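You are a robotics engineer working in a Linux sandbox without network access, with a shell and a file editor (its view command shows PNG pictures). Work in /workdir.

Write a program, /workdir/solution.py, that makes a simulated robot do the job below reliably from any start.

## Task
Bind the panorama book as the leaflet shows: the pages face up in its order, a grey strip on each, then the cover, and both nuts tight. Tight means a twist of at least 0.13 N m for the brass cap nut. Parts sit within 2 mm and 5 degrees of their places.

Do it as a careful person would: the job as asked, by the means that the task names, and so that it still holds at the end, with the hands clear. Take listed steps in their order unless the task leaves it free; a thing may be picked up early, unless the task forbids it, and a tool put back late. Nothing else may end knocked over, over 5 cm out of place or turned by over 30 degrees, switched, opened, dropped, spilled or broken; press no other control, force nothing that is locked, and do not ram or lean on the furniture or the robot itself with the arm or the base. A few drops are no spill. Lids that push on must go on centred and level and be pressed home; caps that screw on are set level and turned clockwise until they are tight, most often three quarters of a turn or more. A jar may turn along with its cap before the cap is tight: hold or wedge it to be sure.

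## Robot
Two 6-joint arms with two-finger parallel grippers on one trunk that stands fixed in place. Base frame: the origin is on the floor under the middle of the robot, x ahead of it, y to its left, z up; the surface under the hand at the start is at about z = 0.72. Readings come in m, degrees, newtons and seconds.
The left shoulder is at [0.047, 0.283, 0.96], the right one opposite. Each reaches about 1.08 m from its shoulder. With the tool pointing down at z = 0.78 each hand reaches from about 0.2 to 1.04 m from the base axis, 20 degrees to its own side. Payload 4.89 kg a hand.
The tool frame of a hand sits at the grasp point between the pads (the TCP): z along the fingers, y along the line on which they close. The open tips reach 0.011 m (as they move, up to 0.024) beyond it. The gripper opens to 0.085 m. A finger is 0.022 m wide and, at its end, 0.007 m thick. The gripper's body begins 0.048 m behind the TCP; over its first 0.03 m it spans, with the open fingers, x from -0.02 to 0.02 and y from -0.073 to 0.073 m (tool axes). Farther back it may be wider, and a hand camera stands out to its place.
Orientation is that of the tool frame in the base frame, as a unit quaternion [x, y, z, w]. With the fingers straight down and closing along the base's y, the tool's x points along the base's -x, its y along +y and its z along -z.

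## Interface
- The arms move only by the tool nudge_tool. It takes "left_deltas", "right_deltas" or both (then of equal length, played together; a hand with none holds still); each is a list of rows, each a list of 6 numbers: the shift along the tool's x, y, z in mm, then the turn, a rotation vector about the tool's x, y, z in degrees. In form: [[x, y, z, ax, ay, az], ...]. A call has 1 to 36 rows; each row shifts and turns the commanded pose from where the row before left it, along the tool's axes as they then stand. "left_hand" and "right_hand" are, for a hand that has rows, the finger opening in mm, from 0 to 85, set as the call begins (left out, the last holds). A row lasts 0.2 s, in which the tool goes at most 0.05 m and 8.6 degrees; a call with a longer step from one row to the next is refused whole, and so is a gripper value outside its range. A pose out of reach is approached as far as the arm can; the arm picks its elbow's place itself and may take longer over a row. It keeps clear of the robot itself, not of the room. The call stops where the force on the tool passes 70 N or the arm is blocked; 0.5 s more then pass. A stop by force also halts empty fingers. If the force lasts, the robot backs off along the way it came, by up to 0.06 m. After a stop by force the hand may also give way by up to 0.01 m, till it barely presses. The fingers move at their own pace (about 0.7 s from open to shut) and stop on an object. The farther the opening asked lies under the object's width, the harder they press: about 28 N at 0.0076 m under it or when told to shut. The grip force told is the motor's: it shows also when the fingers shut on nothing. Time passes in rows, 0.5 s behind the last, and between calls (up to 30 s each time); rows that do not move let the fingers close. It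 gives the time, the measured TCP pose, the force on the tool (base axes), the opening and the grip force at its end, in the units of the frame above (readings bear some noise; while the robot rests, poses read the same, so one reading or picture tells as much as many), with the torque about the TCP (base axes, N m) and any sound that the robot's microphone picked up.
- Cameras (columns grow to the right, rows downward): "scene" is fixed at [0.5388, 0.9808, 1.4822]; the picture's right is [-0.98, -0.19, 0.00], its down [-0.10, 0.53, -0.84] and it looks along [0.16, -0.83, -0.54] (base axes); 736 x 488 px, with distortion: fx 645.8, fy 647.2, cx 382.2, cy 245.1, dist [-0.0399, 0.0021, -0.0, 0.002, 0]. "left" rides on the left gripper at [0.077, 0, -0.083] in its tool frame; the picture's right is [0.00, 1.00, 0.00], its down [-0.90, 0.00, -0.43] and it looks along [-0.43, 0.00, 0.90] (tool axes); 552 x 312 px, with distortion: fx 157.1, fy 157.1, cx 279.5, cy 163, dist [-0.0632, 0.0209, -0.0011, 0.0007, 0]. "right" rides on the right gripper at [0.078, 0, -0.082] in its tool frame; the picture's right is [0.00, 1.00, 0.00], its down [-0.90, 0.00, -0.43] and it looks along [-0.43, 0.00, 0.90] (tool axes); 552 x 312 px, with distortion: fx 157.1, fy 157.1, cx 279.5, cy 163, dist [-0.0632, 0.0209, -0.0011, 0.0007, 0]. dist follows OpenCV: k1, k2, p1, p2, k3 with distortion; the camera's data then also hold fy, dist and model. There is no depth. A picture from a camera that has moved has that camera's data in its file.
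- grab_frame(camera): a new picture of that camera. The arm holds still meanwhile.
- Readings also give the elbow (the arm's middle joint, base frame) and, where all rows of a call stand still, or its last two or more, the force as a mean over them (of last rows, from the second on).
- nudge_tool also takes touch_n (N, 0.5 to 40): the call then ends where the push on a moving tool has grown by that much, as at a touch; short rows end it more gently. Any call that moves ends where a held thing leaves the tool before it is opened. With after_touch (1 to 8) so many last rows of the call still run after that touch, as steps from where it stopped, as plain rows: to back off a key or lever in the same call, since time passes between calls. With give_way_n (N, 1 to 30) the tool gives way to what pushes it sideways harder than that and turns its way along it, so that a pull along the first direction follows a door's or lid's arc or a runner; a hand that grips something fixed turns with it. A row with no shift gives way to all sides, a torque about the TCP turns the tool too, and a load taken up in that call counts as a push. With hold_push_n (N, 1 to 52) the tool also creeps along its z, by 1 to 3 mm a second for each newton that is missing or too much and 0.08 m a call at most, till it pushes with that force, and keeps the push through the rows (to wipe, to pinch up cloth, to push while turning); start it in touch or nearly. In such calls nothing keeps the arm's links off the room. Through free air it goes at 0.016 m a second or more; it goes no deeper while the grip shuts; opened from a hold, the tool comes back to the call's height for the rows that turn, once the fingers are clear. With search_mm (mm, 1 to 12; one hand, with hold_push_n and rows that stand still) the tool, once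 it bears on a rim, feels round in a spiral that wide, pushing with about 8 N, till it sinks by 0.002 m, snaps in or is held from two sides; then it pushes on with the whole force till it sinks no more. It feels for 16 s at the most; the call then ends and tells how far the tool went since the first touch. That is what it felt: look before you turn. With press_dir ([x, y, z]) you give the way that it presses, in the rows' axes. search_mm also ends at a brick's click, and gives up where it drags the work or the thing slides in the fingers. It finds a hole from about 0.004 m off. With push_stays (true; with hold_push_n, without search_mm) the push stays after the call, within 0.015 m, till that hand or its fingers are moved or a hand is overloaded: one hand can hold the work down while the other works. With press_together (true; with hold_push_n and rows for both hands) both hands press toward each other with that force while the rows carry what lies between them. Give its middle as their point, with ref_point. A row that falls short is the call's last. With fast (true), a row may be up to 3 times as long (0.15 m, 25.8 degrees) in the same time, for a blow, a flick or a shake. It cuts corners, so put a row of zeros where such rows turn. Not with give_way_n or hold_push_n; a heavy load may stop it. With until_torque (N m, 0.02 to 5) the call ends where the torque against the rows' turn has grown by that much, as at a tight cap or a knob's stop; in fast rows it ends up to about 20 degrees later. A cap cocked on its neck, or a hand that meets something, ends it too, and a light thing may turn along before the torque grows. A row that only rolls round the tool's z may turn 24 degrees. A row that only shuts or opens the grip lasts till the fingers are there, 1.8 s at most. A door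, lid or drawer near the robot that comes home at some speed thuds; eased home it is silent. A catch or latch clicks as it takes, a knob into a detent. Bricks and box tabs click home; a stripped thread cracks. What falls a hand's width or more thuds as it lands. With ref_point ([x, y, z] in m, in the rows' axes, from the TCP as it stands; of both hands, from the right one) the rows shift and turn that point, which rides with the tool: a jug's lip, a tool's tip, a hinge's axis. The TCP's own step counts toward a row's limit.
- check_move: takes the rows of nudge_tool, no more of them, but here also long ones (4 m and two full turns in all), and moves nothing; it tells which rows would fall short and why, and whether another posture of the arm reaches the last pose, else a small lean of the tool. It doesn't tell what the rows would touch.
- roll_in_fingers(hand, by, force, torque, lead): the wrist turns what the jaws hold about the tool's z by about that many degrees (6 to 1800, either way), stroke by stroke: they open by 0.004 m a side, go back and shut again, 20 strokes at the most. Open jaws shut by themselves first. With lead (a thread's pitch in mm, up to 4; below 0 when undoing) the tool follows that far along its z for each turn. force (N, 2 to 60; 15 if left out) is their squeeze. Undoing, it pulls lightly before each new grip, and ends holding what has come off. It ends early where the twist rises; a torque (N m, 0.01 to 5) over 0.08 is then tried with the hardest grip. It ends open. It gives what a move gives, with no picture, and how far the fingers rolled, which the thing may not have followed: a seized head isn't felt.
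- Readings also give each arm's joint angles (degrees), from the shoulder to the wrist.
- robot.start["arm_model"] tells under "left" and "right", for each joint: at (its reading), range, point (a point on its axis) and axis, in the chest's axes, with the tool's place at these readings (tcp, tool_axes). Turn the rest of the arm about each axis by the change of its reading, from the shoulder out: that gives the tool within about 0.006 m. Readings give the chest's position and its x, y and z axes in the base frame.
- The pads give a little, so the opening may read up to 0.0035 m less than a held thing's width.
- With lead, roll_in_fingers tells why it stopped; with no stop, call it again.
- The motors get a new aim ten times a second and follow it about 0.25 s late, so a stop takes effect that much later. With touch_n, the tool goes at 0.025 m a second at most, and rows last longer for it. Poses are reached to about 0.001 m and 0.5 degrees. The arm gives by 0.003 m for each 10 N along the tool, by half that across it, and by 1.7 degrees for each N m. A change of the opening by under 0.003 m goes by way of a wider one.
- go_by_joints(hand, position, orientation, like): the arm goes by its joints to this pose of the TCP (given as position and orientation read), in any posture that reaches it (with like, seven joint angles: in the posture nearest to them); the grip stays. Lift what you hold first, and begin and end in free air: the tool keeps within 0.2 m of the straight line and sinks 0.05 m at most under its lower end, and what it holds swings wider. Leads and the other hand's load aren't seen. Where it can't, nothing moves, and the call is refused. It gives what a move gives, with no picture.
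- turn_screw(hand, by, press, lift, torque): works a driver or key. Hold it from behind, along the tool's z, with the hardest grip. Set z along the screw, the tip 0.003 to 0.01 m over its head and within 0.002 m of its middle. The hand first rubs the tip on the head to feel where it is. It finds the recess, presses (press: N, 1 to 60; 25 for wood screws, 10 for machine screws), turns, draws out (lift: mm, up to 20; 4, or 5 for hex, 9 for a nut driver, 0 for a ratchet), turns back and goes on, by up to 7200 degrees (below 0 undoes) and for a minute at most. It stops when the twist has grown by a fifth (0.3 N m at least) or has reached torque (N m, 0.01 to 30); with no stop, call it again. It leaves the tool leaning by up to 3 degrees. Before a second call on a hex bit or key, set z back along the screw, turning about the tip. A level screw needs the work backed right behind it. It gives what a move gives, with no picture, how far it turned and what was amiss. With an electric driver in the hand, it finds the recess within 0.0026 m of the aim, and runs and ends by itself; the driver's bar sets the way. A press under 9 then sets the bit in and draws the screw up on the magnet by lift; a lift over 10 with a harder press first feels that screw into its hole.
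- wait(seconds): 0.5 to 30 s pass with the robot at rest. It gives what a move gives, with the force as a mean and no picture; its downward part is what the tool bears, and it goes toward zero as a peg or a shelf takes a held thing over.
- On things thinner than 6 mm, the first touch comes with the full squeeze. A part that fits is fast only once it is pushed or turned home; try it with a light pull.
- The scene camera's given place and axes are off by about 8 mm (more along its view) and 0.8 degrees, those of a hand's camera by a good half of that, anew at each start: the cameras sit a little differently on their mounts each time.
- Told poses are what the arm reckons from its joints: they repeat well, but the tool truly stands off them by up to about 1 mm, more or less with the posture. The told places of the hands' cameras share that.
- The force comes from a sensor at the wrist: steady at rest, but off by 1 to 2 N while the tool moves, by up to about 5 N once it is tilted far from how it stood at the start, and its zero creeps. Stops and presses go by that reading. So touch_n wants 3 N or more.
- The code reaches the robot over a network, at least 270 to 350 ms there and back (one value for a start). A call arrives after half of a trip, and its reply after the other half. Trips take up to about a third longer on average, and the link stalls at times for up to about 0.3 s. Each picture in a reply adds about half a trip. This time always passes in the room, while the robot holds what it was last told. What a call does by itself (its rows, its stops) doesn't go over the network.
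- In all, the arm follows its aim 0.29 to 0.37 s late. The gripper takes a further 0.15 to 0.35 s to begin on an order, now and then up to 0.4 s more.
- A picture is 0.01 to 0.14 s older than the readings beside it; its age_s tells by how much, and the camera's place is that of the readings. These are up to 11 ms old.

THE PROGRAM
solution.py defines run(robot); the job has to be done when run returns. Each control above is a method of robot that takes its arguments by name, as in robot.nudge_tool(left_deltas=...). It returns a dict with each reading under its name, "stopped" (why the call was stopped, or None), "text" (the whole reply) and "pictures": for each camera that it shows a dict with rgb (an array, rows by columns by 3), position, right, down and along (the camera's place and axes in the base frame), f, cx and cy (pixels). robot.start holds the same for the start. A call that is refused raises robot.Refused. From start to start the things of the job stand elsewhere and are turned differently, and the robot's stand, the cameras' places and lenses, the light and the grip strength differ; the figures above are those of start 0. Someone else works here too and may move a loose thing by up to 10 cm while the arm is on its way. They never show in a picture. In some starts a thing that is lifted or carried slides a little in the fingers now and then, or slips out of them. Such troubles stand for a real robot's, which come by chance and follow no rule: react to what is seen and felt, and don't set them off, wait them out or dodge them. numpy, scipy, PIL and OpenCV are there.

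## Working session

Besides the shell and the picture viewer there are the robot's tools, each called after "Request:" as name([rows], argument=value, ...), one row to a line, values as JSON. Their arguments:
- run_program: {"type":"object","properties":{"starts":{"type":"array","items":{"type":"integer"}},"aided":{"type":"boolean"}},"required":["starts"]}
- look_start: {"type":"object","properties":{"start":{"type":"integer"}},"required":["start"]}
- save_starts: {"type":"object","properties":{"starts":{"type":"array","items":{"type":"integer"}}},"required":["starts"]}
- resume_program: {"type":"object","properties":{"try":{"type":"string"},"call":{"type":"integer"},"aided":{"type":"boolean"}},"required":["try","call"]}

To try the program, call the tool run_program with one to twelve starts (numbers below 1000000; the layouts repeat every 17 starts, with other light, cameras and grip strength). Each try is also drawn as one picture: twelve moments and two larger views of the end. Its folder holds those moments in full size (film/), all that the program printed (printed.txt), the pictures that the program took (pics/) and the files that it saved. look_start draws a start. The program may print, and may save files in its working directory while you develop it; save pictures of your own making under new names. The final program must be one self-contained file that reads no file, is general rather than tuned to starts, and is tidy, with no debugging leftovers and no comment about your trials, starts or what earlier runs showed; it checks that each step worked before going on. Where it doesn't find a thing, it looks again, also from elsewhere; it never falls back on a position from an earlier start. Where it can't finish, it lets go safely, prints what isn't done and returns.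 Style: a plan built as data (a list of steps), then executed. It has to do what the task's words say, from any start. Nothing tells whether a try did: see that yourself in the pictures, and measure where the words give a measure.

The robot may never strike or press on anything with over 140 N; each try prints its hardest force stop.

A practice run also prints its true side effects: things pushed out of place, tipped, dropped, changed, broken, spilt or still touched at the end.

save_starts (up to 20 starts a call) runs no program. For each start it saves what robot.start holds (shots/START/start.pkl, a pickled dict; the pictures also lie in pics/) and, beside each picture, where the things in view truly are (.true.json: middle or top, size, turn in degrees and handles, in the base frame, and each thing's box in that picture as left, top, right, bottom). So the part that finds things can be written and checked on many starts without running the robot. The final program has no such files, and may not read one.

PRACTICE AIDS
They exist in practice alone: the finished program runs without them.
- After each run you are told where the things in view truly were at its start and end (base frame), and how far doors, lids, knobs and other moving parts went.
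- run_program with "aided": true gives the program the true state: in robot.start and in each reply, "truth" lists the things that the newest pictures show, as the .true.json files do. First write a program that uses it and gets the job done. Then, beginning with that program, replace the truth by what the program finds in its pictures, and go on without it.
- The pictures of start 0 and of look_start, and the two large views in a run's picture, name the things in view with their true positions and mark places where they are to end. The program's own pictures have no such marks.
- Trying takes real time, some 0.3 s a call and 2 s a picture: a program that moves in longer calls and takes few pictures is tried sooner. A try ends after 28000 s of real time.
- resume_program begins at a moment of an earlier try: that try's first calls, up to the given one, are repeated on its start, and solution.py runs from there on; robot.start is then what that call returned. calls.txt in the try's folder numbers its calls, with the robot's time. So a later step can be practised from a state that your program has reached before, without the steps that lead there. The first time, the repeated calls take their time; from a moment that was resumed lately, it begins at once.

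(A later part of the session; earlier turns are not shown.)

Request:
run_program(starts=[26,27,28,29,30,31,32,33], aided=true)

```text
start 26: the program ran to its end; ended at 147 s after 95 calls; force stops 0; side effects: none; picture: runs/008_start26/film.png
truly, at the start (base frame, m): red album page middle [0.928, 0.201, 0.723], turned -85.0 degrees; spacer strip middle [0.862, 0.113, 0.737], turned 81.0 degrees; yellow album page middle [0.87, -0.364, 0.74], turned -151.0 degrees; spacer strip middle [0.698, -0.003, 0.739], turned 0.0 degrees; green album page middle [0.673, 0.156, 0.737], turned -94.0 degrees; spacer strip middle [0.853, -0.212, 0.733], turned 24.0 degrees; blue album page middle [0.661, -0.051, 0.738], turned -2.0 degrees; spacer strip middle [0.871, -0.326, 0.73], turned 152.0 degrees; purple album page middle [0.759, 0.14, 0.739], turned -80.0 degrees; spacer strip middle [0.942, -0.159, 0.722], turned -104.0 degrees; front album cover middle [0.67, -0.271, 0.739], turned -99.0 degrees; brass cap nut middle [0.915, -0.047, 0.726], turned 151.0 degrees; brass cap nut middle [0.961, 0.021, 0.726], turned 70.0 degrees; cover rest middle [0.757, -0.285, 0.728], turned -99.0 degrees; strip rest middle [0.698, -0.05, 0.728], turned 0.0 degrees; back album cover middle [0.84, -0.05, 0.757], turned -90.0 degrees
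truly, at the end (base frame, m): red album page middle [0.928, 0.201, 0.723], turned -85.0 degrees; spacer strip middle [0.862, 0.113, 0.737], turned 81.0 degrees; yellow album page middle [0.87, -0.364, 0.74], turned -151.0 degrees; spacer strip middle [0.698, -0.003, 0.739], turned 0.0 degrees; green album page middle [0.673, 0.156, 0.737], turned -94.0 degrees; spacer strip middle [0.853, -0.212, 0.733], turned 24.0 degrees; blue album page middle [0.661, -0.051, 0.738], turned -2.0 degrees; spacer strip middle [0.871, -0.326, 0.73], turned 152.0 degrees; purple album page middle [0.759, 0.14, 0.739], turned -80.0 degrees; spacer strip middle [0.942, -0.159, 0.722], turned -104.0 degrees; front album cover middle [0.67, -0.271, 0.739], turned -99.0 degrees; brass cap nut middle [0.915, -0.047, 0.726], turned 151.0 degrees; brass cap nut middle [0.961, 0.021, 0.726], turned 70.0 degrees; red clip cup middle [0.67, 0.56, 0.741], turned -90.0 degrees; green clip cup middle [0.67, 0.645, 0.741], turned -90.0 degrees; pen ring middle [0.67, 0.75, 0.728], turned -78.0 degrees
album page 10 None [-0.4  0.3 -0.1] [114.8 -75.5] [9.3, 54.6, 0.0, 61.6, 126.0, 89.0, -75.6]
[94] left red album page 10 None [-0.3 -0.4 -0.4] [ 12.8 -77.3] [7.6, 74.3, 0.0, 20.2, 104.3, 88.7, -77.4]
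 real 137 cpu 1

start 27: the program ran to its end; ended at 151 s after 95 calls; force stops 0; side effects: none; picture: runs/008_start27/film.png
truly, at the start (base frame, m): red album page middle [0.94, 0.088, 0.723], turned 78.0 degrees; spacer strip middle [0.802, 0.194, 0.739], turned 46.0 degrees; yellow album page middle [0.942, -0.256, 0.723], turned -77.0 degrees; spacer strip middle [0.685, -0.114, 0.735], turned 25.0 degrees; green album page middle [0.651, 0.031, 0.739], turned 133.0 degrees; spacer strip middle [0.698, -0.05, 0.739], turned 0.0 degrees; blue album page middle [0.797, -0.278, 0.738], turned 34.0 degrees; spacer strip middle [0.652, -0.099, 0.738], turned -163.0 degrees; purple album page middle [0.668, 0.222, 0.737], turned -137.0 degrees; spacer strip middle [0.752, -0.237, 0.741], turned -48.0 degrees; front album cover middle [0.647, -0.297, 0.739], turned 90.0 degrees; brass cap nut middle [0.801, -0.147, 0.726], turned -162.0 degrees; brass cap nut middle [0.942, -0.083, 0.726], turned 110.0 degrees; cover rest middle [0.757, -0.302, 0.728], turned -91.0 degrees; page rest middle [0.726, 0.201, 0.728], turned -93.0 degrees; strip rest middle [0.698, -0.05, 0.728], turned 0.0 degrees
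truly, at the end (base frame, m): red album page middle [0.94, 0.088, 0.723], turned 78.0 degrees; spacer strip middle [0.802, 0.194, 0.739], turned 46.0 degrees; yellow album page middle [0.942, -0.256, 0.723], turned -77.0 degrees; spacer strip middle [0.685, -0.114, 0.735], turned 25.0 degrees; green album page middle [0.651, 0.031, 0.739], turned 133.0 degrees; spacer strip middle [0.698, -0.05, 0.739], turned 0.0 degrees; blue album page middle [0.797, -0.278, 0.738], turned 34.0 degrees; spacer strip middle [0.652, -0.099, 0.738], turned -163.0 degrees; purple album page middle [0.668, 0.222, 0.737], turned -137.0 degrees; spacer strip middle [0.752, -0.237, 0.741], turned -48.0 degrees; front album cover middle [0.647, -0.297, 0.739], turned 90.0 degrees; brass cap nut middle [0.801, -0.147, 0.726], turned -162.0 degrees; brass cap nut middle [0.942, -0.083, 0.726], turned 110.0 degrees; red clip cup middle [0.67, 0.56, 0.741], turned -90.0 degrees; green clip cup middle [0.67, 0.645, 0.741], turned -90.0 degrees; pen ring middle [0.67, 0.75, 0.728], turned -78.0 degrees
e 0 None [-0.8  0.1  1.2] [ 356.7 -130.7] [6.3, 25.6, 0.0, 111.5, 136.8, 90.0, -130.6]
[94] left purple album page 0 None [-0.2 -0.5  0.9] [ 256.2 -124.3] [12.7, 36.0, 0.0, 93.1, 128.8, 90.0, -124.2]
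 real 143 cpu 1

start 28: the program ran to its end; ended at 145 s after 95 calls; force stops 0; side effects: none; picture: runs/008_start28/film.png
truly, at the start (base frame, m): red album page middle [0.944, 0.204, 0.725], turned -1.0 degrees; spacer strip middle [0.624, 0.128, 0.739], turned 71.0 degrees; yellow album page middle [0.779, -0.26, 0.739], turned -128.0 degrees; spacer strip middle [0.935, 0.134, 0.722], turned -122.0 degrees; green album page middle [0.728, -0.023, 0.739], turned 95.0 degrees; spacer strip middle [0.677, -0.174, 0.722], turned -5.0 degrees; blue album page middle [0.941, -0.25, 0.723], turned -72.0 degrees; spacer strip middle [0.962, 0.043, 0.722], turned 91.0 degrees; purple album page middle [0.765, 0.217, 0.74], turned -100.0 degrees; spacer strip middle [0.704, -0.081, 0.739], turned -1.0 degrees; front album cover middle [0.628, -0.379, 0.739], turned 98.0 degrees; brass cap nut middle [0.803, 0.062, 0.726], turned 170.0 degrees; brass cap nut middle [0.805, -0.179, 0.726], turned 121.0 degrees; page rest middle [0.734, 0.203, 0.728], turned -81.0 degrees; cover rest middle [0.729, -0.307, 0.728], turned -85.0 degrees; strip rest middle [0.692, -0.051, 0.728], turned -5.0 degrees
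truly, at the end (base frame, m): red album page middle [0.944, 0.204, 0.725], turned -1.0 degrees; spacer strip middle [0.624, 0.128, 0.739], turned 71.0 degrees; yellow album page middle [0.779, -0.26, 0.739], turned -128.0 degrees; spacer strip middle [0.935, 0.134, 0.722], turned -122.0 degrees; green album page middle [0.728, -0.023, 0.739], turned 95.0 degrees; spacer strip middle [0.677, -0.174, 0.722], turned -5.0 degrees; blue album page middle [0.941, -0.25, 0.723], turned -72.0 degrees; spacer strip middle [0.962, 0.043, 0.722], turned 91.0 degrees; purple album page middle [0.765, 0.217, 0.74], turned -100.0 degrees; spacer strip middle [0.704, -0.081, 0.739], turned -1.0 degrees; front album cover middle [0.628, -0.379, 0.739], turned 98.0 degrees; brass cap nut middle [0.803, 0.062, 0.726], turned 170.0 degrees; brass cap nut middle [0.805, -0.179, 0.726], turned 121.0 degrees; red clip cup middle [0.67, 0.56, 0.741], turned -90.0 degrees; green clip cup middle [0.67, 0.645, 0.741], turned -90.0 degrees; pen ring middle [0.67, 0.75, 0.728], turned -78.0 degrees
le album page 0 None [ 1.2 -0.2 -1.1] [137.  82.] [2.0, 49.9, 0.0, 67.3, 117.5, 90.0, 81.7]
[94] left purple album page 0 None [ 0.2  0.1 -1.1] [247.5  80.7] [0.7, 37.0, 0.0, 91.9, 129.1, 89.9, 80.3]
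 real 135 cpu 1

start 29: the program ran to its end; ended at 153 s after 95 calls; force stops 0; side effects: none; picture: runs/008_start29/film.png
truly, at the start (base frame, m): red album page middle [0.915, 0.129, 0.727], turned 97.0 degrees; spacer strip middle [0.928, -0.058, 0.728], turned -88.0 degrees; yellow album page middle [0.677, -0.367, 0.737], turned -2.0 degrees; spacer strip middle [0.607, 0.134, 0.722], turned 73.0 degrees; green album page middle [0.664, 0.076, 0.74], turned -106.0 degrees; spacer strip middle [0.6, -0.212, 0.722], turned -81.0 degrees; blue album page middle [0.875, -0.254, 0.739], turned -39.0 degrees; spacer strip middle [0.728, -0.194, 0.735], turned 135.0 degrees; purple album page middle [0.692, 0.266, 0.734], turned 58.0 degrees; spacer strip middle [0.727, -0.088, 0.737], turned 176.0 degrees; front album cover middle [0.65, -0.24, 0.739], turned -76.0 degrees; brass cap nut middle [0.93, 0.018, 0.726], turned 10.0 degrees; brass cap nut middle [0.92, -0.229, 0.726], turned -171.0 degrees; page rest middle [0.76, 0.167, 0.728], turned -92.0 degrees; cover rest middle [0.745, -0.302, 0.728], turned -92.0 degrees; strip rest middle [0.696, -0.066, 0.728], turned -2.0 degrees
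truly, at the end (base frame, m): red album page middle [0.915, 0.129, 0.727], turned 97.0 degrees; spacer strip middle [0.928, -0.058, 0.728], turned -88.0 degrees; yellow album page middle [0.677, -0.367, 0.737], turned -2.0 degrees; spacer strip middle [0.607, 0.134, 0.722], turned 73.0 degrees; green album page middle [0.664, 0.076, 0.74], turned -106.0 degrees; spacer strip middle [0.6, -0.212, 0.722], turned -81.0 degrees; blue album page middle [0.875, -0.254, 0.739], turned -39.0 degrees; spacer strip middle [0.728, -0.194, 0.735], turned 135.0 degrees; purple album page middle [0.692, 0.266, 0.734], turned 58.0 degrees; spacer strip middle [0.727, -0.088, 0.737], turned 176.0 degrees; front album cover middle [0.65, -0.24, 0.739], turned -76.0 degrees; brass cap nut middle [0.93, 0.018, 0.726], turned 10.0 degrees; brass cap nut middle [0.92, -0.229, 0.726], turned -171.0 degrees
ge 0 None [ 0.8  0.5 -0.7] [ 340.2 -118.4] [3.4, 27.5, 0.0, 108.7, 136.4, 89.8, -118.7]
[94] left purple album page 0 None [ 1.3 -0.1 -1.2] [ 232.7 -114. ] [8.0, 38.7, 0.0, 88.6, 127.4, 89.9, -114.1]
 real 141 cpu 1

start 30: the program ran to its end; ended at 143 s after 95 calls; force stops 0; side effects: none; picture: runs/008_start30/film.png
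truly, at the start (base frame, m): red album page middle [0.68, -0.016, 0.742], turned 60.0 degrees; spacer strip middle [0.64, 0.024, 0.737], turned 167.0 degrees; yellow album page middle [0.697, -0.165, 0.74], turned -169.0 degrees; spacer strip middle [0.631, -0.062, 0.738], turned 33.0 degrees; green album page middle [0.872, 0.093, 0.737], turned -18.0 degrees; spacer strip middle [0.92, 0.004, 0.728], turned 106.0 degrees; blue album page middle [0.871, -0.244, 0.732], turned -95.0 degrees; spacer strip middle [0.679, -0.12, 0.739], turned 3.0 degrees; purple album page middle [0.698, 0.214, 0.737], turned -149.0 degrees; spacer strip middle [0.718, -0.445, 0.73], turned -137.0 degrees; front album cover middle [0.656, -0.319, 0.737], turned 21.0 degrees; brass cap nut middle [0.995, 0.124, 0.726], turned 89.0 degrees; brass cap nut middle [0.941, -0.113, 0.726], turned 12.0 degrees; cover rest middle [0.748, -0.339, 0.728], turned -72.0 degrees; page rest middle [0.755, 0.185, 0.728], turned -90.0 degrees; strip rest middle [0.678, -0.073, 0.728], turned 2.0 degrees
truly, at the end (base frame, m): red album page middle [0.68, -0.016, 0.742], turned 60.0 degrees; spacer strip middle [0.64, 0.024, 0.737], turned 167.0 degrees; yellow album page middle [0.697, -0.165, 0.74], turned -169.0 degrees; spacer strip middle [0.631, -0.062, 0.738], turned 33.0 degrees; green album page middle [0.872, 0.093, 0.737], turned -18.0 degrees; spacer strip middle [0.92, 0.004, 0.728], turned 106.0 degrees; blue album page middle [0.871, -0.244, 0.732], turned -95.0 degrees; spacer strip middle [0.679, -0.12, 0.739], turned 3.0 degrees; purple album page middle [0.698, 0.214, 0.737], turned -149.0 degrees; spacer strip middle [0.718, -0.445, 0.73], turned -137.0 degrees; front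 album cover middle [0.656, -0.319, 0.737], turned 21.0 degrees; brass cap nut middle [0.995, 0.124, 0.726], turned 89.0 degrees; brass cap nut middle [0.941, -0.113, 0.726], turned 12.0 degrees; red clip cup middle [0.67, 0.56, 0.741], turned -90.0 degrees; green clip cup middle [0.67, 0.645, 0.741], turned -90.0 degrees; pen ring middle [0.67, 0.75, 0.728], turned -78.0 degrees
album page 0 None [-0.2 -0.6  0.3] [175.9  38.3] [7.3, 45.0, 0.0, 76.6, 121.5, 89.9, 38.4]
[94] left purple album page 0 None [-0.1 -0.9  0.2] [255.   30.8] [-0.2, 36.1, 0.0, 93.1, 129.2, 89.8, 30.9]
 real 134 cpu 0

start 31: the program ran to its end; ended at 141 s after 95 calls; force stops 0; side effects: none; picture: runs/008_start31/film.png
truly, at the start (base frame, m): red album page middle [0.736, 0.235, 0.734], turned 176.0 degrees; spacer strip middle [0.549, 0.218, 0.722], turned 90.0 degrees; yellow album page middle [0.716, -0.261, 0.74], turned -90.0 degrees; spacer strip middle [0.674, 0.278, 0.736], turned -162.0 degrees; green album page middle [0.696, 0.043, 0.739], turned 71.0 degrees; spacer strip middle [0.695, -0.126, 0.727], turned 169.0 degrees; blue album page middle [0.882, -0.259, 0.732], turned 113.0 degrees; spacer strip middle [0.628, 0.19, 0.738], turned -144.0 degrees; purple album page middle [0.873, 0.169, 0.723], turned 85.0 degrees; spacer strip middle [0.6, -0.129, 0.728], turned 57.0 degrees; front album cover middle [0.628, -0.261, 0.739], turned -90.0 degrees; brass cap nut middle [0.851, 0.033, 0.726], turned 172.0 degrees; brass cap nut middle [0.83, -0.13, 0.726], turned -20.0 degrees; page rest middle [0.705, 0.235, 0.728], turned -90.0 degrees; cover rest middle [0.716, -0.261, 0.728], turned -90.0 degrees; back album cover middle [0.79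, 0.0, 0.757], turned -90.0 degrees
truly, at the end (base frame, m): red album page middle [0.736, 0.235, 0.734], turned 176.0 degrees; spacer strip middle [0.549, 0.218, 0.722], turned 90.0 degrees; yellow album page middle [0.716, -0.261, 0.74], turned -90.0 degrees; spacer strip middle [0.674, 0.278, 0.736], turned -162.0 degrees; green album page middle [0.696, 0.043, 0.739], turned 71.0 degrees; spacer strip middle [0.695, -0.126, 0.727], turned 169.0 degrees; blue album page middle [0.882, -0.259, 0.732], turned 113.0 degrees; spacer strip middle [0.628, 0.19, 0.738], turned -144.0 degrees; purple album page middle [0.873, 0.169, 0.723], turned 85.0 degrees; spacer strip middle [0.6, -0.129, 0.728], turned 57.0 degrees; front album cover middle [0.628, -0.261, 0.739], turned -90.0 degrees; brass cap nut middle [0.851, 0.033, 0.726], turned 172.0 degrees; brass cap nut middle [0.83, -0.13, 0.726], turned -20.0 degrees; red clip cup middle [0.62, 0.61, 0.741], turned -90.0 degrees; green clip cup middle [0.62, 0.695, 0.741], turned -90.0 degrees; yellow felt pen middle [0.75, 0.626, 0.795], turned -90.0 degrees
ft spacer strip 0 None [-0.1  0.7  0. ] [219.   21.7] [3.7, 39.9, 0.0, 86.3, 126.5, 90.3, 21.8]
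[94] left spacer strip 0 None [-0.5  1.5  0.2] [272.1  12.6] [-5.4, 34.3, 0.0, 96.5, 130.8, 90.1, 12.6]
 real 134 cpu 1

start 32: the program ran to its end; ended at 148 s after 95 calls; force stops 0; side effects: none; picture: runs/008_start32/film.png
truly, at the start (base frame, m): red album page middle [0.698, -0.014, 0.74], turned -158.0 degrees; spacer strip middle [0.678, 0.084, 0.722], turned 173.0 degrees; yellow album page middle [0.741, -0.294, 0.74], turned -93.0 degrees; spacer strip middle [0.924, -0.032, 0.723], turned 99.0 degrees; green album page middle [0.934, 0.063, 0.723], turned -103.0 degrees; spacer strip middle [0.844, 0.175, 0.737], turned -95.0 degrees; blue album page middle [0.866, -0.252, 0.739], turned 59.0 degrees; spacer strip middle [0.697, -0.093, 0.739], turned -3.0 degrees; purple album page middle [0.649, 0.196, 0.74], turned 90.0 degrees; spacer strip middle [0.679, -0.153, 0.739], turned -13.0 degrees; front album cover middle [0.653, -0.29, 0.739], turned -93.0 degrees; brass cap nut middle [0.953, -0.221, 0.726], turned 81.0 degrees; brass cap nut middle [0.887, 0.082, 0.726], turned 25.0 degrees; cover rest middle [0.741, -0.294, 0.728], turned -93.0 degrees; page rest middle [0.75, 0.211, 0.728], turned -89.0 degrees; strip rest middle [0.7, -0.046, 0.728], turned -3.0 degrees
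truly, at the end (base frame, m): red album page middle [0.698, -0.014, 0.74], turned -158.0 degrees; spacer strip middle [0.678, 0.084, 0.722], turned 173.0 degrees; yellow album page middle [0.741, -0.294, 0.74], turned -93.0 degrees; spacer strip middle [0.924, -0.032, 0.723], turned 99.0 degrees; green album page middle [0.934, 0.063, 0.723], turned -103.0 degrees; spacer strip middle [0.844, 0.175, 0.737], turned -95.0 degrees; blue album page middle [0.866, -0.252, 0.739], turned 59.0 degrees; spacer strip middle [0.697, -0.093, 0.739], turned -3.0 degrees; purple album page middle [0.649, 0.196, 0.74], turned 90.0 degrees; spacer strip middle [0.679, -0.153, 0.739], turned -13.0 degrees; front album cover middle [0.653, -0.29, 0.739], turned -93.0 degrees; brass cap nut middle [0.953, -0.221, 0.726], turned 81.0 degrees; brass cap nut middle [0.887, 0.082, 0.726], turned 25.0 degrees; red felt pen middle [0.85, 0.576, 0.795], turned -90.0 degrees; pen block middle [0.85, 0.6, 0.738], turned -90.0 degrees
album page 0 None [-1.4 -0.4 -0.5] [256.   93.3] [3.3, 35.9, 0.0, 93.8, 129.9, 89.8, 93.1]
[94] left purple album page 0 None [-1.3 -0.2  0. ] [362.2  94. ] [4.0, 25.0, 0.0, 112.9, 138.1, 89.8, 93.8]
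 real 134 cpu 0

start 33: the program ran to its end; ended at 148 s after 95 calls; force stops 0; side effects: none; picture: runs/008_start33/film.png
truly, at the start (base frame, m): red album page middle [0.901, 0.32, 0.74], turned 49.0 degrees; spacer strip middle [0.606, 0.157, 0.722], turned -92.0 degrees; yellow album page middle [0.677, -0.159, 0.741], turned 92.0 degrees; spacer strip middle [0.951, 0.055, 0.722], turned -117.0 degrees; green album page middle [0.75, 0.286, 0.737], turned 62.0 degrees; spacer strip middle [0.698, 0.0, 0.739], turned 0.0 degrees; blue album page middle [0.886, -0.322, 0.731], turned -160.0 degrees; spacer strip middle [0.67, -0.167, 0.738], turned -121.0 degrees; purple album page middle [0.719, 0.071, 0.74], turned -160.0 degrees; spacer strip middle [0.848, -0.155, 0.736], turned 105.0 degrees; front album cover middle [0.93, -0.156, 0.722], turned 86.0 degrees; brass cap nut middle [0.966, -0.003, 0.726], turned 115.0 degrees; brass cap nut middle [0.936, -0.248, 0.726], turned -42.0 degrees; strip rest middle [0.698, 0.0, 0.728], turned 0.0 degrees; page rest middle [0.792, 0.296, 0.728], turned -106.0 degrees; cover rest middle [0.755, -0.235, 0.728], turned -90.0 degrees
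truly, at the end (base frame, m): red album page middle [0.901, 0.32, 0.74], turned 49.0 degrees; spacer strip middle [0.606, 0.157, 0.722], turned -92.0 degrees; yellow album page middle [0.677, -0.159, 0.741], turned 92.0 degrees; spacer strip middle [0.951, 0.055, 0.722], turned -117.0 degrees; green album page middle [0.75, 0.286, 0.737], turned 62.0 degrees; spacer strip middle [0.698, 0.0, 0.739], turned 0.0 degrees; blue album page middle [0.886, -0.322, 0.731], turned -160.0 degrees; spacer strip middle [0.67, -0.167, 0.738], turned -121.0 degrees; purple album page middle [0.719, 0.071, 0.74], turned -160.0 degrees; spacer strip middle [0.848, -0.155, 0.736], turned 105.0 degrees; front album cover middle [0.93, -0.156, 0.722], turned 86.0 degrees; brass cap nut middle [0.966, -0.003, 0.726], turned 115.0 degrees; brass cap nut middle [0.936, -0.248, 0.726], turned -42.0 degrees; back album cover middle [0.84, 0.0, 0.757], turned -90.0 degrees; album leaflet middle [1.118, -0.108, 0.853], turned -87.0 degrees; strip rest middle [0.698, 0.0, 0.728], turned 0.0 degrees
 page 0 None [-0.8  0.8 -1.4] [ 149.6 -133.3] [-2.5, 48.1, 0.0, 70.9, 119.1, 89.8, -133.4]
[94] left red album page 0 None [-0.1  0.5 -1.1] [  55.2 -128.2] [2.7, 62.7, 0.0, 42.2, 104.7, 89.9, -128.2]
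 real 145 cpu 1
```

```bash
ls /workdir/runs
```

```text
002_start1
003_start0
004_start0
005_start0
005_start3
005_start5
005_start6
006_start22
007_start17
007_start18
007_start19
007_start20
007_start21
007_start23
007_start24
007_start25
008_start26
008_start27
008_start28
008_start29
008_start30
008_start31
008_start32
008_start33
```

```bash
cd /workdir; ls; ls dev src; cat src/10_base.py; cat src/20_camera.py; cat src/40_arm.py
```

```text
dev
pics
runs
shots
solution.py
src
start0
v
dev:
collect.py
exp_base.py
mount0.pkl
mount3.pkl
mount5.pkl
mount6.pkl
rec.py
sheet.py
t1.py
t2.py
t3.py
v0.py

src:
10_base.py
20_camera.py
40_arm.py
"""Binds the panorama book: five pages with a strip on each, the cover, two cap nuts.

The hand cameras are calibrated on the spot, the loose parts are found by colour and measured by
fitting their edges, and each step of PLAN is then picked, threaded on the posts and checked.
Lengths are in mm and poses are 4 x 4 matrices in the base frame unless said otherwise.
"""
import itertools
from dataclasses import dataclass, field

import cv2
import numpy as np
from scipy.optimize import least_squares
from scipy.spatial.transform import Rotation

PAGE_ORDER = ("red", "yellow", "green", "blue", "purple")
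PLAN = ([{"do": "thread", "part": part} for page in PAGE_ORDER for part in (page, "strip")]
        + [{"do": "thread", "part": "cover"},
           {"do": "screw", "part": "nut", "post": 0},
           {"do": "screw", "part": "nut", "post": 1}])

TABLE = 720.0
UP = np.array([0.0, 0.0, 1.0])


class Trouble(Exception):
    """A step did not work out as it should."""


# ---------------------------------------------------------------------------------- geometry

def pose(position=(0, 0, 0), axes=None):
    matrix = np.eye(4)
    matrix[:3, 3] = position
    if axes is not None:
        matrix[:3, :3] = axes
    return matrix


def turn(axis, degrees):
    return pose(axes=Rotation.from_euler(axis, degrees, degrees=True).as_matrix())


def twist(vector):
    """The pose for a shift and a rotation vector (radians)."""
    return pose(vector[:3], Rotation.from_rotvec(vector[3:6]).as_matrix())


def untwist(matrix):
    return np.r_[matrix[:3, 3], Rotation.from_matrix(matrix[:3, :3]).as_rotvec()]


def inverse(matrix):
    return pose(-matrix[:3, :3].T @ matrix[:3, 3], matrix[:3, :3].T)


def apply(matrix, points):
    return np.asarray(points, float) @ matrix[:3, :3].T + matrix[:3, 3]


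def shifted(matrix, shift):
    return pose(shift) @ matrix


def unit(vectors):
    return vectors / np.maximum(np.linalg.norm(vectors, axis=-1, keepdims=True), 1e-12)


def wrap(degrees):
    return (degrees + 180.0) % 360.0 - 180.0


def heading(matrix):
    return np.degrees(np.arctan2(matrix[1, 0], matrix[0, 0]))


def slope(matrix):
    """Angle between the pose's z axis and the vertical, whichever way up."""
    return np.degrees(np.arccos(min(1.0, abs(matrix[2, 2]))))


def lattice(*axes):
    return np.stack(np.meshgrid(*axes, indexing="ij"), -1).reshape(-1, len(axes)).astype(float)


def corners(box):
    return lattice(box[0:2], box[2:4], box[4:6])


FINGERS_DOWN = turn("y", 180)


def tool_pose(position, yaw, lean=(0.0, 0.0)):
    """Fingers down, turned by yaw, then leant by a level rotation vector (radians)."""
    return twist(np.r_[position, lean, 0.0]) @ turn("z", yaw) @ FINGERS_DOWN


def yaw_and_lean(tool):
    axis = np.cross(-UP, tool[:3, 2])
    lean = unit(axis) * np.arccos(np.clip(-tool[2, 2], -1, 1))
    return heading(twist(np.r_[0, 0, 0, -lean]) @ tool @ FINGERS_DOWN), lean[:2]


def tip_reach(opening):
    """How far the finger tips stand beyond the TCP; they swing forward as they close."""
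    return float(np.interp(opening, (0, 16, 26, 40, 48, 56, 63, 70, 78, 85),
                           (24.0, 24.3, 23.8, 22.5, 21.3, 19.8, 18.2, 16.3, 13.6, 10.8)))

# ----------------------------------------------------------------------------------- cameras

def told_pose(picture):
    axes = Rotation.from_matrix(np.c_[picture["right"], picture["down"], picture["along"]])
    return pose(np.array(picture["position"]) * 1000, axes.as_matrix())


class Camera:
    """A hand camera: its place on the gripper as told, and as calibrated."""

    def __init__(self, picture, tool):
        self.told = inverse(tool) @ told_pose(picture)
        self.mount = self.told.copy()


class View:
    def __init__(self, picture, camera, opening, reading):
        self.camera = camera
# -------------------------------------------------------------------------------------- arms

STILL = [0.0] * 6
WRIST_LIMIT = 168.0


class Arm:
    """One arm with its gripper and camera. `aim` follows the pose that the arm is told."""

    def __init__(self, robot, side):
        self.robot, self.side, self.reading = robot, side, robot.start
        model = robot.start["arm_model"][side]
        joints = (np.array(model["point"]) + robot.start["chest position"]) * 1000
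        across = np.array(model["axis"][1])
        links = np.diff(joints[2:5], axis=0)
        self.base = joints[0]
        self.span = np.linalg.norm(links - np.outer(links @ across, across), axis=1).sum()
        self.offset = (joints[5] - joints[0]) @ across
        self.wrist_link = abs((joints[6] - joints[5]) @ model["axis"][5])
        self.hand_length = np.linalg.norm((np.array(model["tcp"]) - model["point"][6]) * 1000) + self.wrist_link
        self.aim = self.measured()
        self.camera = Camera(robot.start["pictures"][side], self.aim)

    def measured(self):
        axes = Rotation.from_quat(self.reading[self.side + "_orientation"]).as_matrix()
        return pose(np.array(self.reading[self.side + "_position"]) * 1000, axes)

    @property
    def opening(self):
        return self.reading[self.side + "_gripper_width"] * 1000

    @property
    def force(self):
        return np.array(self.reading.get(self.side + "_mean force", self.reading[self.side + "_wrist_force"]))

    def posture(self, tool):
        """Spare reach, turn of the last joint, bearing of the arm and the two wrist centres."""
        along = tool[:3, 2]
        outer = tool[:3, 3] - self.hand_length * along
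        ray = (outer - self.base)[:2]
        bearing = np.arctan2(ray[1], ray[0]) - np.arcsin(self.offset / np.linalg.norm(ray))
        ahead = np.array([np.cos(bearing), np.sin(bearing), 0.0])
        across = np.array([-ahead[1], ahead[0], 0.0])
        link = unit(np.array([-along[2] * across[1], along[2] * across[0],
                              along[0] * across[1] - along[1] * across[0]]))
        inner = outer - self.wrist_link * link
        spare = self.span - np.hypot((inner - self.base) @ ahead, inner[2] - self.base[2])
        roll = np.degrees(np.arctan2(-link @ tool[:3, 1], -link @ tool[:3, 0]))
        return spare, roll, np.degrees(bearing), inner, outer

    def reaches(self, tool, spare=3.0):
        room, roll = self.posture(tool)[:2]
        return room >= spare and abs(roll) <= WRIST_LIMIT

    def outward(self, point):
        return unit(np.r_[(point - self.base)[:2], 0.0])

    def drawn_in(self, tool, spare=3.0):
        """The pose, moved toward the shoulder as far as it takes to be within reach."""
        for _ in range(4):
            lack = spare - self.posture(tool)[0]
            if lack > 0:
                tool = shifted(tool, -lack * self.outward(tool[:3, 3]))
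        return tool

    def between(self, start, end, step, angle):
        """Poses from start to end; the wrist turns the way that its joint allows."""
        ends = []
        for tool in (start, end):
            yaw, lean = yaw_and_lean(tool)
            _, roll, bearing = self.posture(tool)[:3]
            ends.append(np.r_[tool[:3, 3], roll + bearing + wrap(yaw - roll - bearing), lean])
        change = ends[1] - ends[0]
        swing = np.hypot(change[3], np.degrees(np.linalg.norm(change[4:])))
        count = max(1, int(np.ceil(max(np.linalg.norm(change[:3]) / step, swing / angle))))
        states = (ends[0] + change * i / count for i in range(1, count))
        return [self.drawn_in(tool_pose(s[:3], s[3], s[4:]), 1.0) for s in states] + [end]

    def move(self, *targets, opening=None, step=44.0, touch=None, still=1):
        """Goes through the targets. Returns why the arm stopped short, or None."""
        path = [self.aim]
        for target in targets:
            path += self.between(path[-1], target, step, 7.5)
        path += [path[-1]] * (0 if touch else still)
        while len(path) > 1:
            part, path = path[:37], path[36:]
            steps = [untwist(inverse(a) @ b) for a, b in zip(part, part[1:])]
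            options = {self.side + "_deltas": [np.r_[s[:3], np.degrees(s[3:])].tolist() for s in steps]}
            if opening is not None:
                options[self.side + "_hand"] = float(opening)
            if touch:
                options["touch_n"] = touch
            self.reading = self.robot.nudge_tool(**options)
            self.aim = part[-1]
            if self.reading["stopped"] or np.linalg.norm((self.measured() - self.aim)[:3, 3]) > 8:
                self.aim = self.measured()
                return self.reading["stopped"] or "fell short"
        return None

    def grip(self, opening):
        self.move(opening=opening)

    def look(self):
        picture = self.robot.grab_frame(camera=self.side)["pictures"][self.side]
        return View(picture, self.camera, self.opening, self.measured()[:3, 3])
```

```bash
cd /workdir; cat dev/rec.py dev/collect.py; grep -n -i "stopped" runs/007_start18/out.txt | head; grep -n -i "stopped" runs/007_start24/out.txt | head; ls runs/007_start18
```

```text
# ---- DEV ----
import pickle as _pk, time as _tm, sys as _sys, traceback as _tb
class Rec:
    def __init__(s,r):
        s._r=r; s.start=r.start; s.Refused=r.Refused; s.log=[('start',{},s._strip(r.start),'')]; s.tag=''; s.truth={}; s._note(r.start)
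    def _note(s,r):
        for t in r.get('truth') or []: s.truth[(t['name'],tuple(t['centre']))]=t
    def _strip(s,r):
        r=dict(r); r['pictures']={c:{k:v for k,v in p.items() if k!='rgb'} for c,p in (r.get('pictures') or {}).items()}; return r
    def __getattr__(s,n):
        f=getattr(s._r,n)
        def g(**k):
            r=f(**k); s._note(r); s.log.append((n,k,s._strip(r),s.tag)); return r
        return g
_run=run
def run(robot):
    rec=Rec(robot); out=_sys.stdout; f=open('out.txt','w'); t0=_tm.time(); c0=_tm.process_time()
    class W:
        def write(s,t): f.write(t if t=='\n' or t==' ' or not s.nl else '[%d] '%(len(rec.log)-1)+t); s.nl=t.endswith('\n')
        def flush(s): pass
        nl=True
    _sys.stdout=W()
    try: _run(rec)
    except Exception: f.write(_tb.format_exc()); print(_tb.format_exc()[-600:],file=out)
    finally:
        _sys.stdout=out; f.close(); _pk.dump(rec.log,open('rec.pkl','wb'))
        print(open('out.txt').read()[-200:],'real %.0f cpu %.0f'%(_tm.time()-t0,_tm.process_time()-c0))
SURVEY = {"right": ((600,-430,0,0),(740,-430,0,0),(840,-430,0,15),(830,-170,0,18),(730,-170,0,0),(600,-170,0,0),(720,-290,90,0),(760,-160,-90,0)),
          "left": ((600,280,0,0),(740,280,0,0),(840,280,0,15),(810,50,0,22),(720,50,0,0),(600,50,0,0),(720,40,90,0),(760,220,-90,0))}
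def run(robot):
    arms={s:Arm(robot,s) for s in ('left','right')}
    park={'left':tool_pose((500,600,1020),0),'right':tool_pose((500,-600,1020),0)}
    arms['left'].move(park['left'])
    done=set()
    for h in ('right','left'):
        a=arms[h]
        for x,y,yaw,lean in SURVEY[h]:
            T=tool_pose((0,0,0),yaw,np.radians(lean)*np.cross(a.outward(np.array([x,y,0.])),UP)[:2]); T=shifted(T,np.array([x,y,975])-(T@a.camera.told)[:3,3])
            T2=a.drawn_in(T,8); why=a.move(T2); robot.tag='survey'; a.look(); print(h,x,y,T2[:3,3].round(),(T2-T)[:3,3].round(),why,(a.measured()-a.aim)[:3,3].round(1),np.round(a.posture(a.aim)[:2],1),a.reading[h+'_joint angles'])
        things=[t for t in robot.truth.values() if any(k in t['name'] for k in ('album page','spacer','album cover','nut')) and ((t['centre'][1]>0)==(h=='left') or 'back' in t['name'])]
        for t in sorted(things,key=lambda t:t['centre'][1]):
            c=np.array(t['centre'])*1000; best=None
            if 'back' in t['name'] and np.linalg.norm((c-a.base)[:2])>980: continue
            for lean in range(0,45,5):
                for yaw in (t['yaw'],t['yaw']+180):
                    P=[twist(np.r_[c[:2],735,np.radians(lean)*np.cross(a.outward(c),UP)])@turn('z',yaw)@pose((52,s*55,78))@FINGERS_DOWN for s in (-1,1)]
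                    P=[shifted(p,UP*max(0,812-p[2,3])) for p in P]
                    if all(a.reaches(p,6) for p in P):
                        cost=lean*10+abs(a.posture(P[0])[1]-a.posture(a.aim)[1])
                        if best is None or cost<best[0]: best=(cost,P,lean)
            if best is None: print('no view',t['name']); continue
            for p in best[1]:
                why=a.move(p); robot.tag=t['name']+str(t['centre']); a.look(); print(h,t['name'],best[2],why,(a.measured()-a.aim)[:3,3].round(1),np.round(a.posture(a.aim)[:2],1),a.reading[h+'_joint angles'])
        a.move(shifted(a.aim,UP*100),park[h])
27:[56] left 720 50 [796.  50. 891.] [0. 0. 0.] stopped in row 3 (left hand): the force on the tool passed its limit at 71 N (the readings are from after the stop) (hand on the other arm); the commanded pose is now the measured one [0. 0. 0.] [68.6 17. ] [12.4, 55.1, 0.0, 47.7, 119.0, 81.1, 17.0]
32:[66] left back album cover 10 stopped in row 4 (left hand): the force on the tool passed its limit at 110 N (the readings are from after the stop) (hand on the other arm); the commanded pose is now the measured one [0. 0. 0.] [ 62.  -72.5] [23.5, 62.2, 0.0, 44.6, 123.7, 94.3, -72.6]
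24:[50] left 810 50 [910.  39. 923.] [0. 0. 0.] stopped in row 7 (left hand): the force on the tool passed its limit at 72 N (the readings are from after the stop) (hand on the other arm); the commanded pose is now the measured one [0. 0. 0.] [64.7 17.9] [10.9, 56.3, 0.0, 46.0, 122.3, 77.8, 17.8]
30:[62] left back album cover 10 stopped in row 4 (left hand): the force on the tool passed its limit at 75 N (the readings are from after the stop) (hand on the other arm); the commanded pose is now the measured one [0. 0. 0.] [ 59.3 -70.3] [22.6, 63.9, 0.0, 44.0, 123.4, 91.3, -70.2]
calls.txt
film
film.png
out.txt
pics
printed.txt
rec.pkl
solution.py
```

```bash
cd /workdir; cat dev/v0.py; cat dev/t2.py
```

```text
import numpy as np, cv2, pickle
from scipy.spatial.transform import Rotation as Ro
np.set_printoptions(precision=2,suppress=True,linewidth=170)
def pose(p=(0,0,0),R=None):
    T=np.eye(4); T[:3,3]=p
    if R is not None: T[:3,:3]=R
    return T
def twist(v): return pose(v[:3],Ro.from_rotvec(v[3:]).as_matrix())
def inv(T): return pose(-T[:3,:3].T@T[:3,3],T[:3,:3].T)
def ap(T,P): return np.asarray(P)@T[:3,:3].T+T[:3,3]
def rot(ax,d): return Ro.from_euler(ax,d,degrees=True).as_matrix()
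class Cam:
    def __init__(s): s.mount=None
class View:
    def __init__(s,pic,cam,width,reading):
        s.pic=pic; s.cam=cam; s.width=width; s.rgb=pic['rgb'].astype(np.float32); s.reading=np.array(reading)
        s.told=pose(pic['position'],Ro.from_matrix(np.c_[pic['right'],pic['down'],pic['along']]).as_matrix())
    @property
    def tool(s): return s.told@inv(s.cam.told)
    @property
    def T(s): return s.tool@s.cam.mount
    def proj_c(s,X):
        p=s.pic; z=np.maximum(X[...,2],1e-3); x=X[...,0]/z; y=X[...,1]/z; r=np.minimum(x*x+y*y,9); k1,k2,p1,p2,k3=p['dist']
        g=1+r*(k1+r*(k2+r*k3))
        return np.stack([p['cx']+p['f']*(x*g+2*p1*x*y+p2*(r+2*x*x)),p['cy']+p['fy']*(y*g+p1*(r+2*y*y)+2*p2*x*y)],-1)
    def proj(s,P): return s.proj_c(ap(inv(s.T),P))
def load(path):
    log=pickle.load(open(path,'rb')); cams={h:Cam() for h in ('left','right')}; V={'left':[],'right':[]}
    for e in log:
        if e[0] in V:
            h=e[0]; v=View(e[2]['pictures'][h],cams[h],e[3][h+'_gripper_width'],e[3][h+'_position']); v.tag=e[1]; V[h].append(v)
    for h in V:
        if not V[h]: continue
        A=np.vstack([np.c_[v.told[:3,:3],np.eye(3)[:,:2]] for v in V[h]]); b=np.hstack([v.told[:3,3]-v.reading for v in V[h]])
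        x=np.linalg.lstsq(A,b,rcond=None)[0]
        a=np.arctan2(0.430,0.903); R=np.array([[0,-np.cos(a),-np.sin(a)],[1,0,0],[0,-np.sin(a),np.cos(a)]])
        cams[h].told=pose(R@x[:3],R); cams[h].mount=cams[h].told.copy()
    return V,cams,(log[-1][2] if log[-1][0]=='truth' else None)
def samp(img,uv):
    uv=np.asarray(uv,np.float32); sh=uv.shape[:-1]; u=uv.reshape(sh[0],-1,2)
    return cv2.remap(img,u[...,0],u[...,1],cv2.INTER_CUBIC,borderMode=cv2.BORDER_REPLICATE).reshape(*sh,-1)
def ortho(v,T,hx,hy,res):
    X,Y=np.meshgrid(np.arange(-hx,hx,res),np.arange(hy,-hy,-res)); P=np.stack([X,Y,0*X],-1)
    return np.clip(samp(v.rgb,v.proj(ap(T,P))),0,255).astype(np.uint8)[:,:,::-1].copy()
def features_ba(views,cam):
    res=0.001; Tp=pose((0.78,np.mean([v.T[1,3] for v in views]),0.735)); hx,hy=0.3,0.35
    obs=[]
    for it in range(2):
        O=[cv2.cvtColor(ortho(v,Tp,hx,hy,res),cv2.COLOR_BGR2GRAY) for v in views]
        X,Y=np.meshgrid(np.arange(-hx,hx,res),np.arange(hy,-hy,-res)); P=ap(Tp,np.stack([X,Y,0*X],-1))
        M=[]
        for v in views:
            u=v.proj(P); M.append(((u[...,0]>20)&(u[...,0]<530)&(u[...,1]>8)&(u[...,1]<175)&(np.linalg.norm(P[...,:2]-v.T[:2,3],axis=-1)<0.2)).astype(np.uint8))
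        obs=[]
        for i,v in enumerate(views):
            c=cv2.goodFeaturesToTrack(O[i],60,0.03,8,mask=M[i],blockSize=5)
            if c is None: continue
            for j,w in enumerate(views):
                if j==i or (M[i]&M[j]).sum()<3000: continue
                m=(M[i]&M[j])>0; Oj=np.clip(O[j]*(O[i][m].mean()/O[j][m].mean()),0,255).astype(np.uint8)
                d,ok,_=cv2.calcOpticalFlowPyrLK(O[i],Oj,c,None,winSize=(11,11),maxLevel=2)
                e,ok2,_=cv2.calcOpticalFlowPyrLK(Oj,O[i],d,None,winSize=(11,11),maxLevel=2)
                for a,b,bb,o in zip(c[:,0],d[:,0],e[:,0],ok[:,0]&ok2[:,0]):
                    if o and np.linalg.norm(a-bb)<0.3 and 0<b[0]<O[i].shape[1]-1 and 0<b[1]<O[i].shape[0]-1 and M[j][int(b[1]),int(b[0])]:
                        f=lambda q,vv:ap(inv(vv.T),ap(Tp,[-hx+q[0]*res,hy-q[1]*res,0]))
                        obs.append((i,j,f(a,v),f(b,w)))
        I=np.array([o[0] for o in obs]);J=np.array([o[1] for o in obs]);A=np.array([o[2] for o in obs]);B=np.array([o[3] for o in obs])
        from scipy.optimize import least_squares
        tools=np.array([v.tool for v in views])
        def r(x):
            T=tools@(cam.told@twist(x)); a=np.einsum('nij,nj->ni',T[I,:3,:3],A); b=np.einsum('nij,nj->ni',T[J,:3,:3],B); n=np.cross(a,b); n/=np.linalg.norm(n,axis=1)[:,None]
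            return np.r_[np.sum(n*(T[I,:3,3]-T[J,:3,3]),1)/0.0003,x[:3]/0.003*0.3,x[3:]/0.006*0.3]
        s=least_squares(r,np.zeros(6),loss='cauchy',x_scale=1e-3)
        cam.mount=cam.told@twist(s.x); print('  ba',len(obs),s.x[:3]*1000,np.degrees(s.x[3:]),np.median(np.abs(s.fun))*0.3, cam.mount[:3,3]*1000)
from v0 import *
from scipy.optimize import least_squares
def edges(v,imgs,mount,segs,reach):
    out=[]
    for k,(a,b,o) in enumerate(segs):
        P=np.array(a)+np.linspace(0,1,8)[:,None]*(np.array(b)-a); pr=lambda Q:v.proj_c(ap(inv(mount),Q))
        u=pr(P); t=pr(P+0.01*(np.array(b)-a))-u; t/=np.linalg.norm(t,axis=1)[:,None]; n=np.c_[-t[:,1],t[:,0]]
        n*=np.sign(np.sum(n*(pr(P+1e-4*np.array(o))-u),1))[:,None]
        s=np.arange(-reach-1,reach+1.01,0.25)
        pf=samp(imgs,u[:,None]+s[None,:,None]*n[:,None]).mean(-1)
        g=pf[:,4:]-pf[:,:-4]; i=np.clip(g.argmax(1),1,g.shape[1]-2); r=np.arange(len(i))
        d=s[2:-2][i]+0.125*(g[r,i-1]-g[r,i+1])/(g[r,i-1]-2*g[r,i]+g[r,i+1])
        out.append((k,u+d[:,None]*n,n))
    return out
def segs(w,xf=-0.011,xn=0.011,zt=0.0108):
    S=[]
    for s in (-1,1):
        y=s*w/2
        S+=[((0.007,y,zt),(-0.007,y,zt),(0,0,1)),((xf,y,zt-0.006),(xf,y,zt-0.034),(-1,0,0))]
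    return S
for s in (0,3,5,6):
    V,cams,truth=load(f'../runs/005_start{s}/log.pkl'); M=pickle.load(open(f'mount{s}.pkl','rb'))
    for h in V:
        v=V[h][0]; img=np.median([u.rgb for u in V[h]],0).astype(np.float32); m=M[h].copy(); m[2,3]=cams[h].told[2,3]; w=np.mean([u.width for u in V[h]])
        m0=m.copy()
        for reach in (9,4,2):
            E=edges(v,img,m,segs(w),reach); S=segs(w)
            def r(x):
                mm=m0.copy(); mm[:3,3]+=x; o=[]
                for k,q,n in E:
                    a,b,_=S[k]; P=np.array(a)+np.linspace(0,1,8)[:,None]*(np.array(b)-a); o.append(np.sum((v.proj_c(ap(inv(mm),P))-q)*n,1))
                return np.hstack(o)
            so=least_squares(r,np.zeros(3),loss='cauchy',f_scale=0.5,x_scale=1e-3); m=m0.copy(); m[:3,3]+=so.x
        print(s,h,w,so.x*1000,so.fun.reshape(4,8).mean(1),so.fun.reshape(4,8).std(1))
        M[h][2,3]=m[2,3]
    pickle.dump(M,open(f'mount{s}.pkl','wb'))
```

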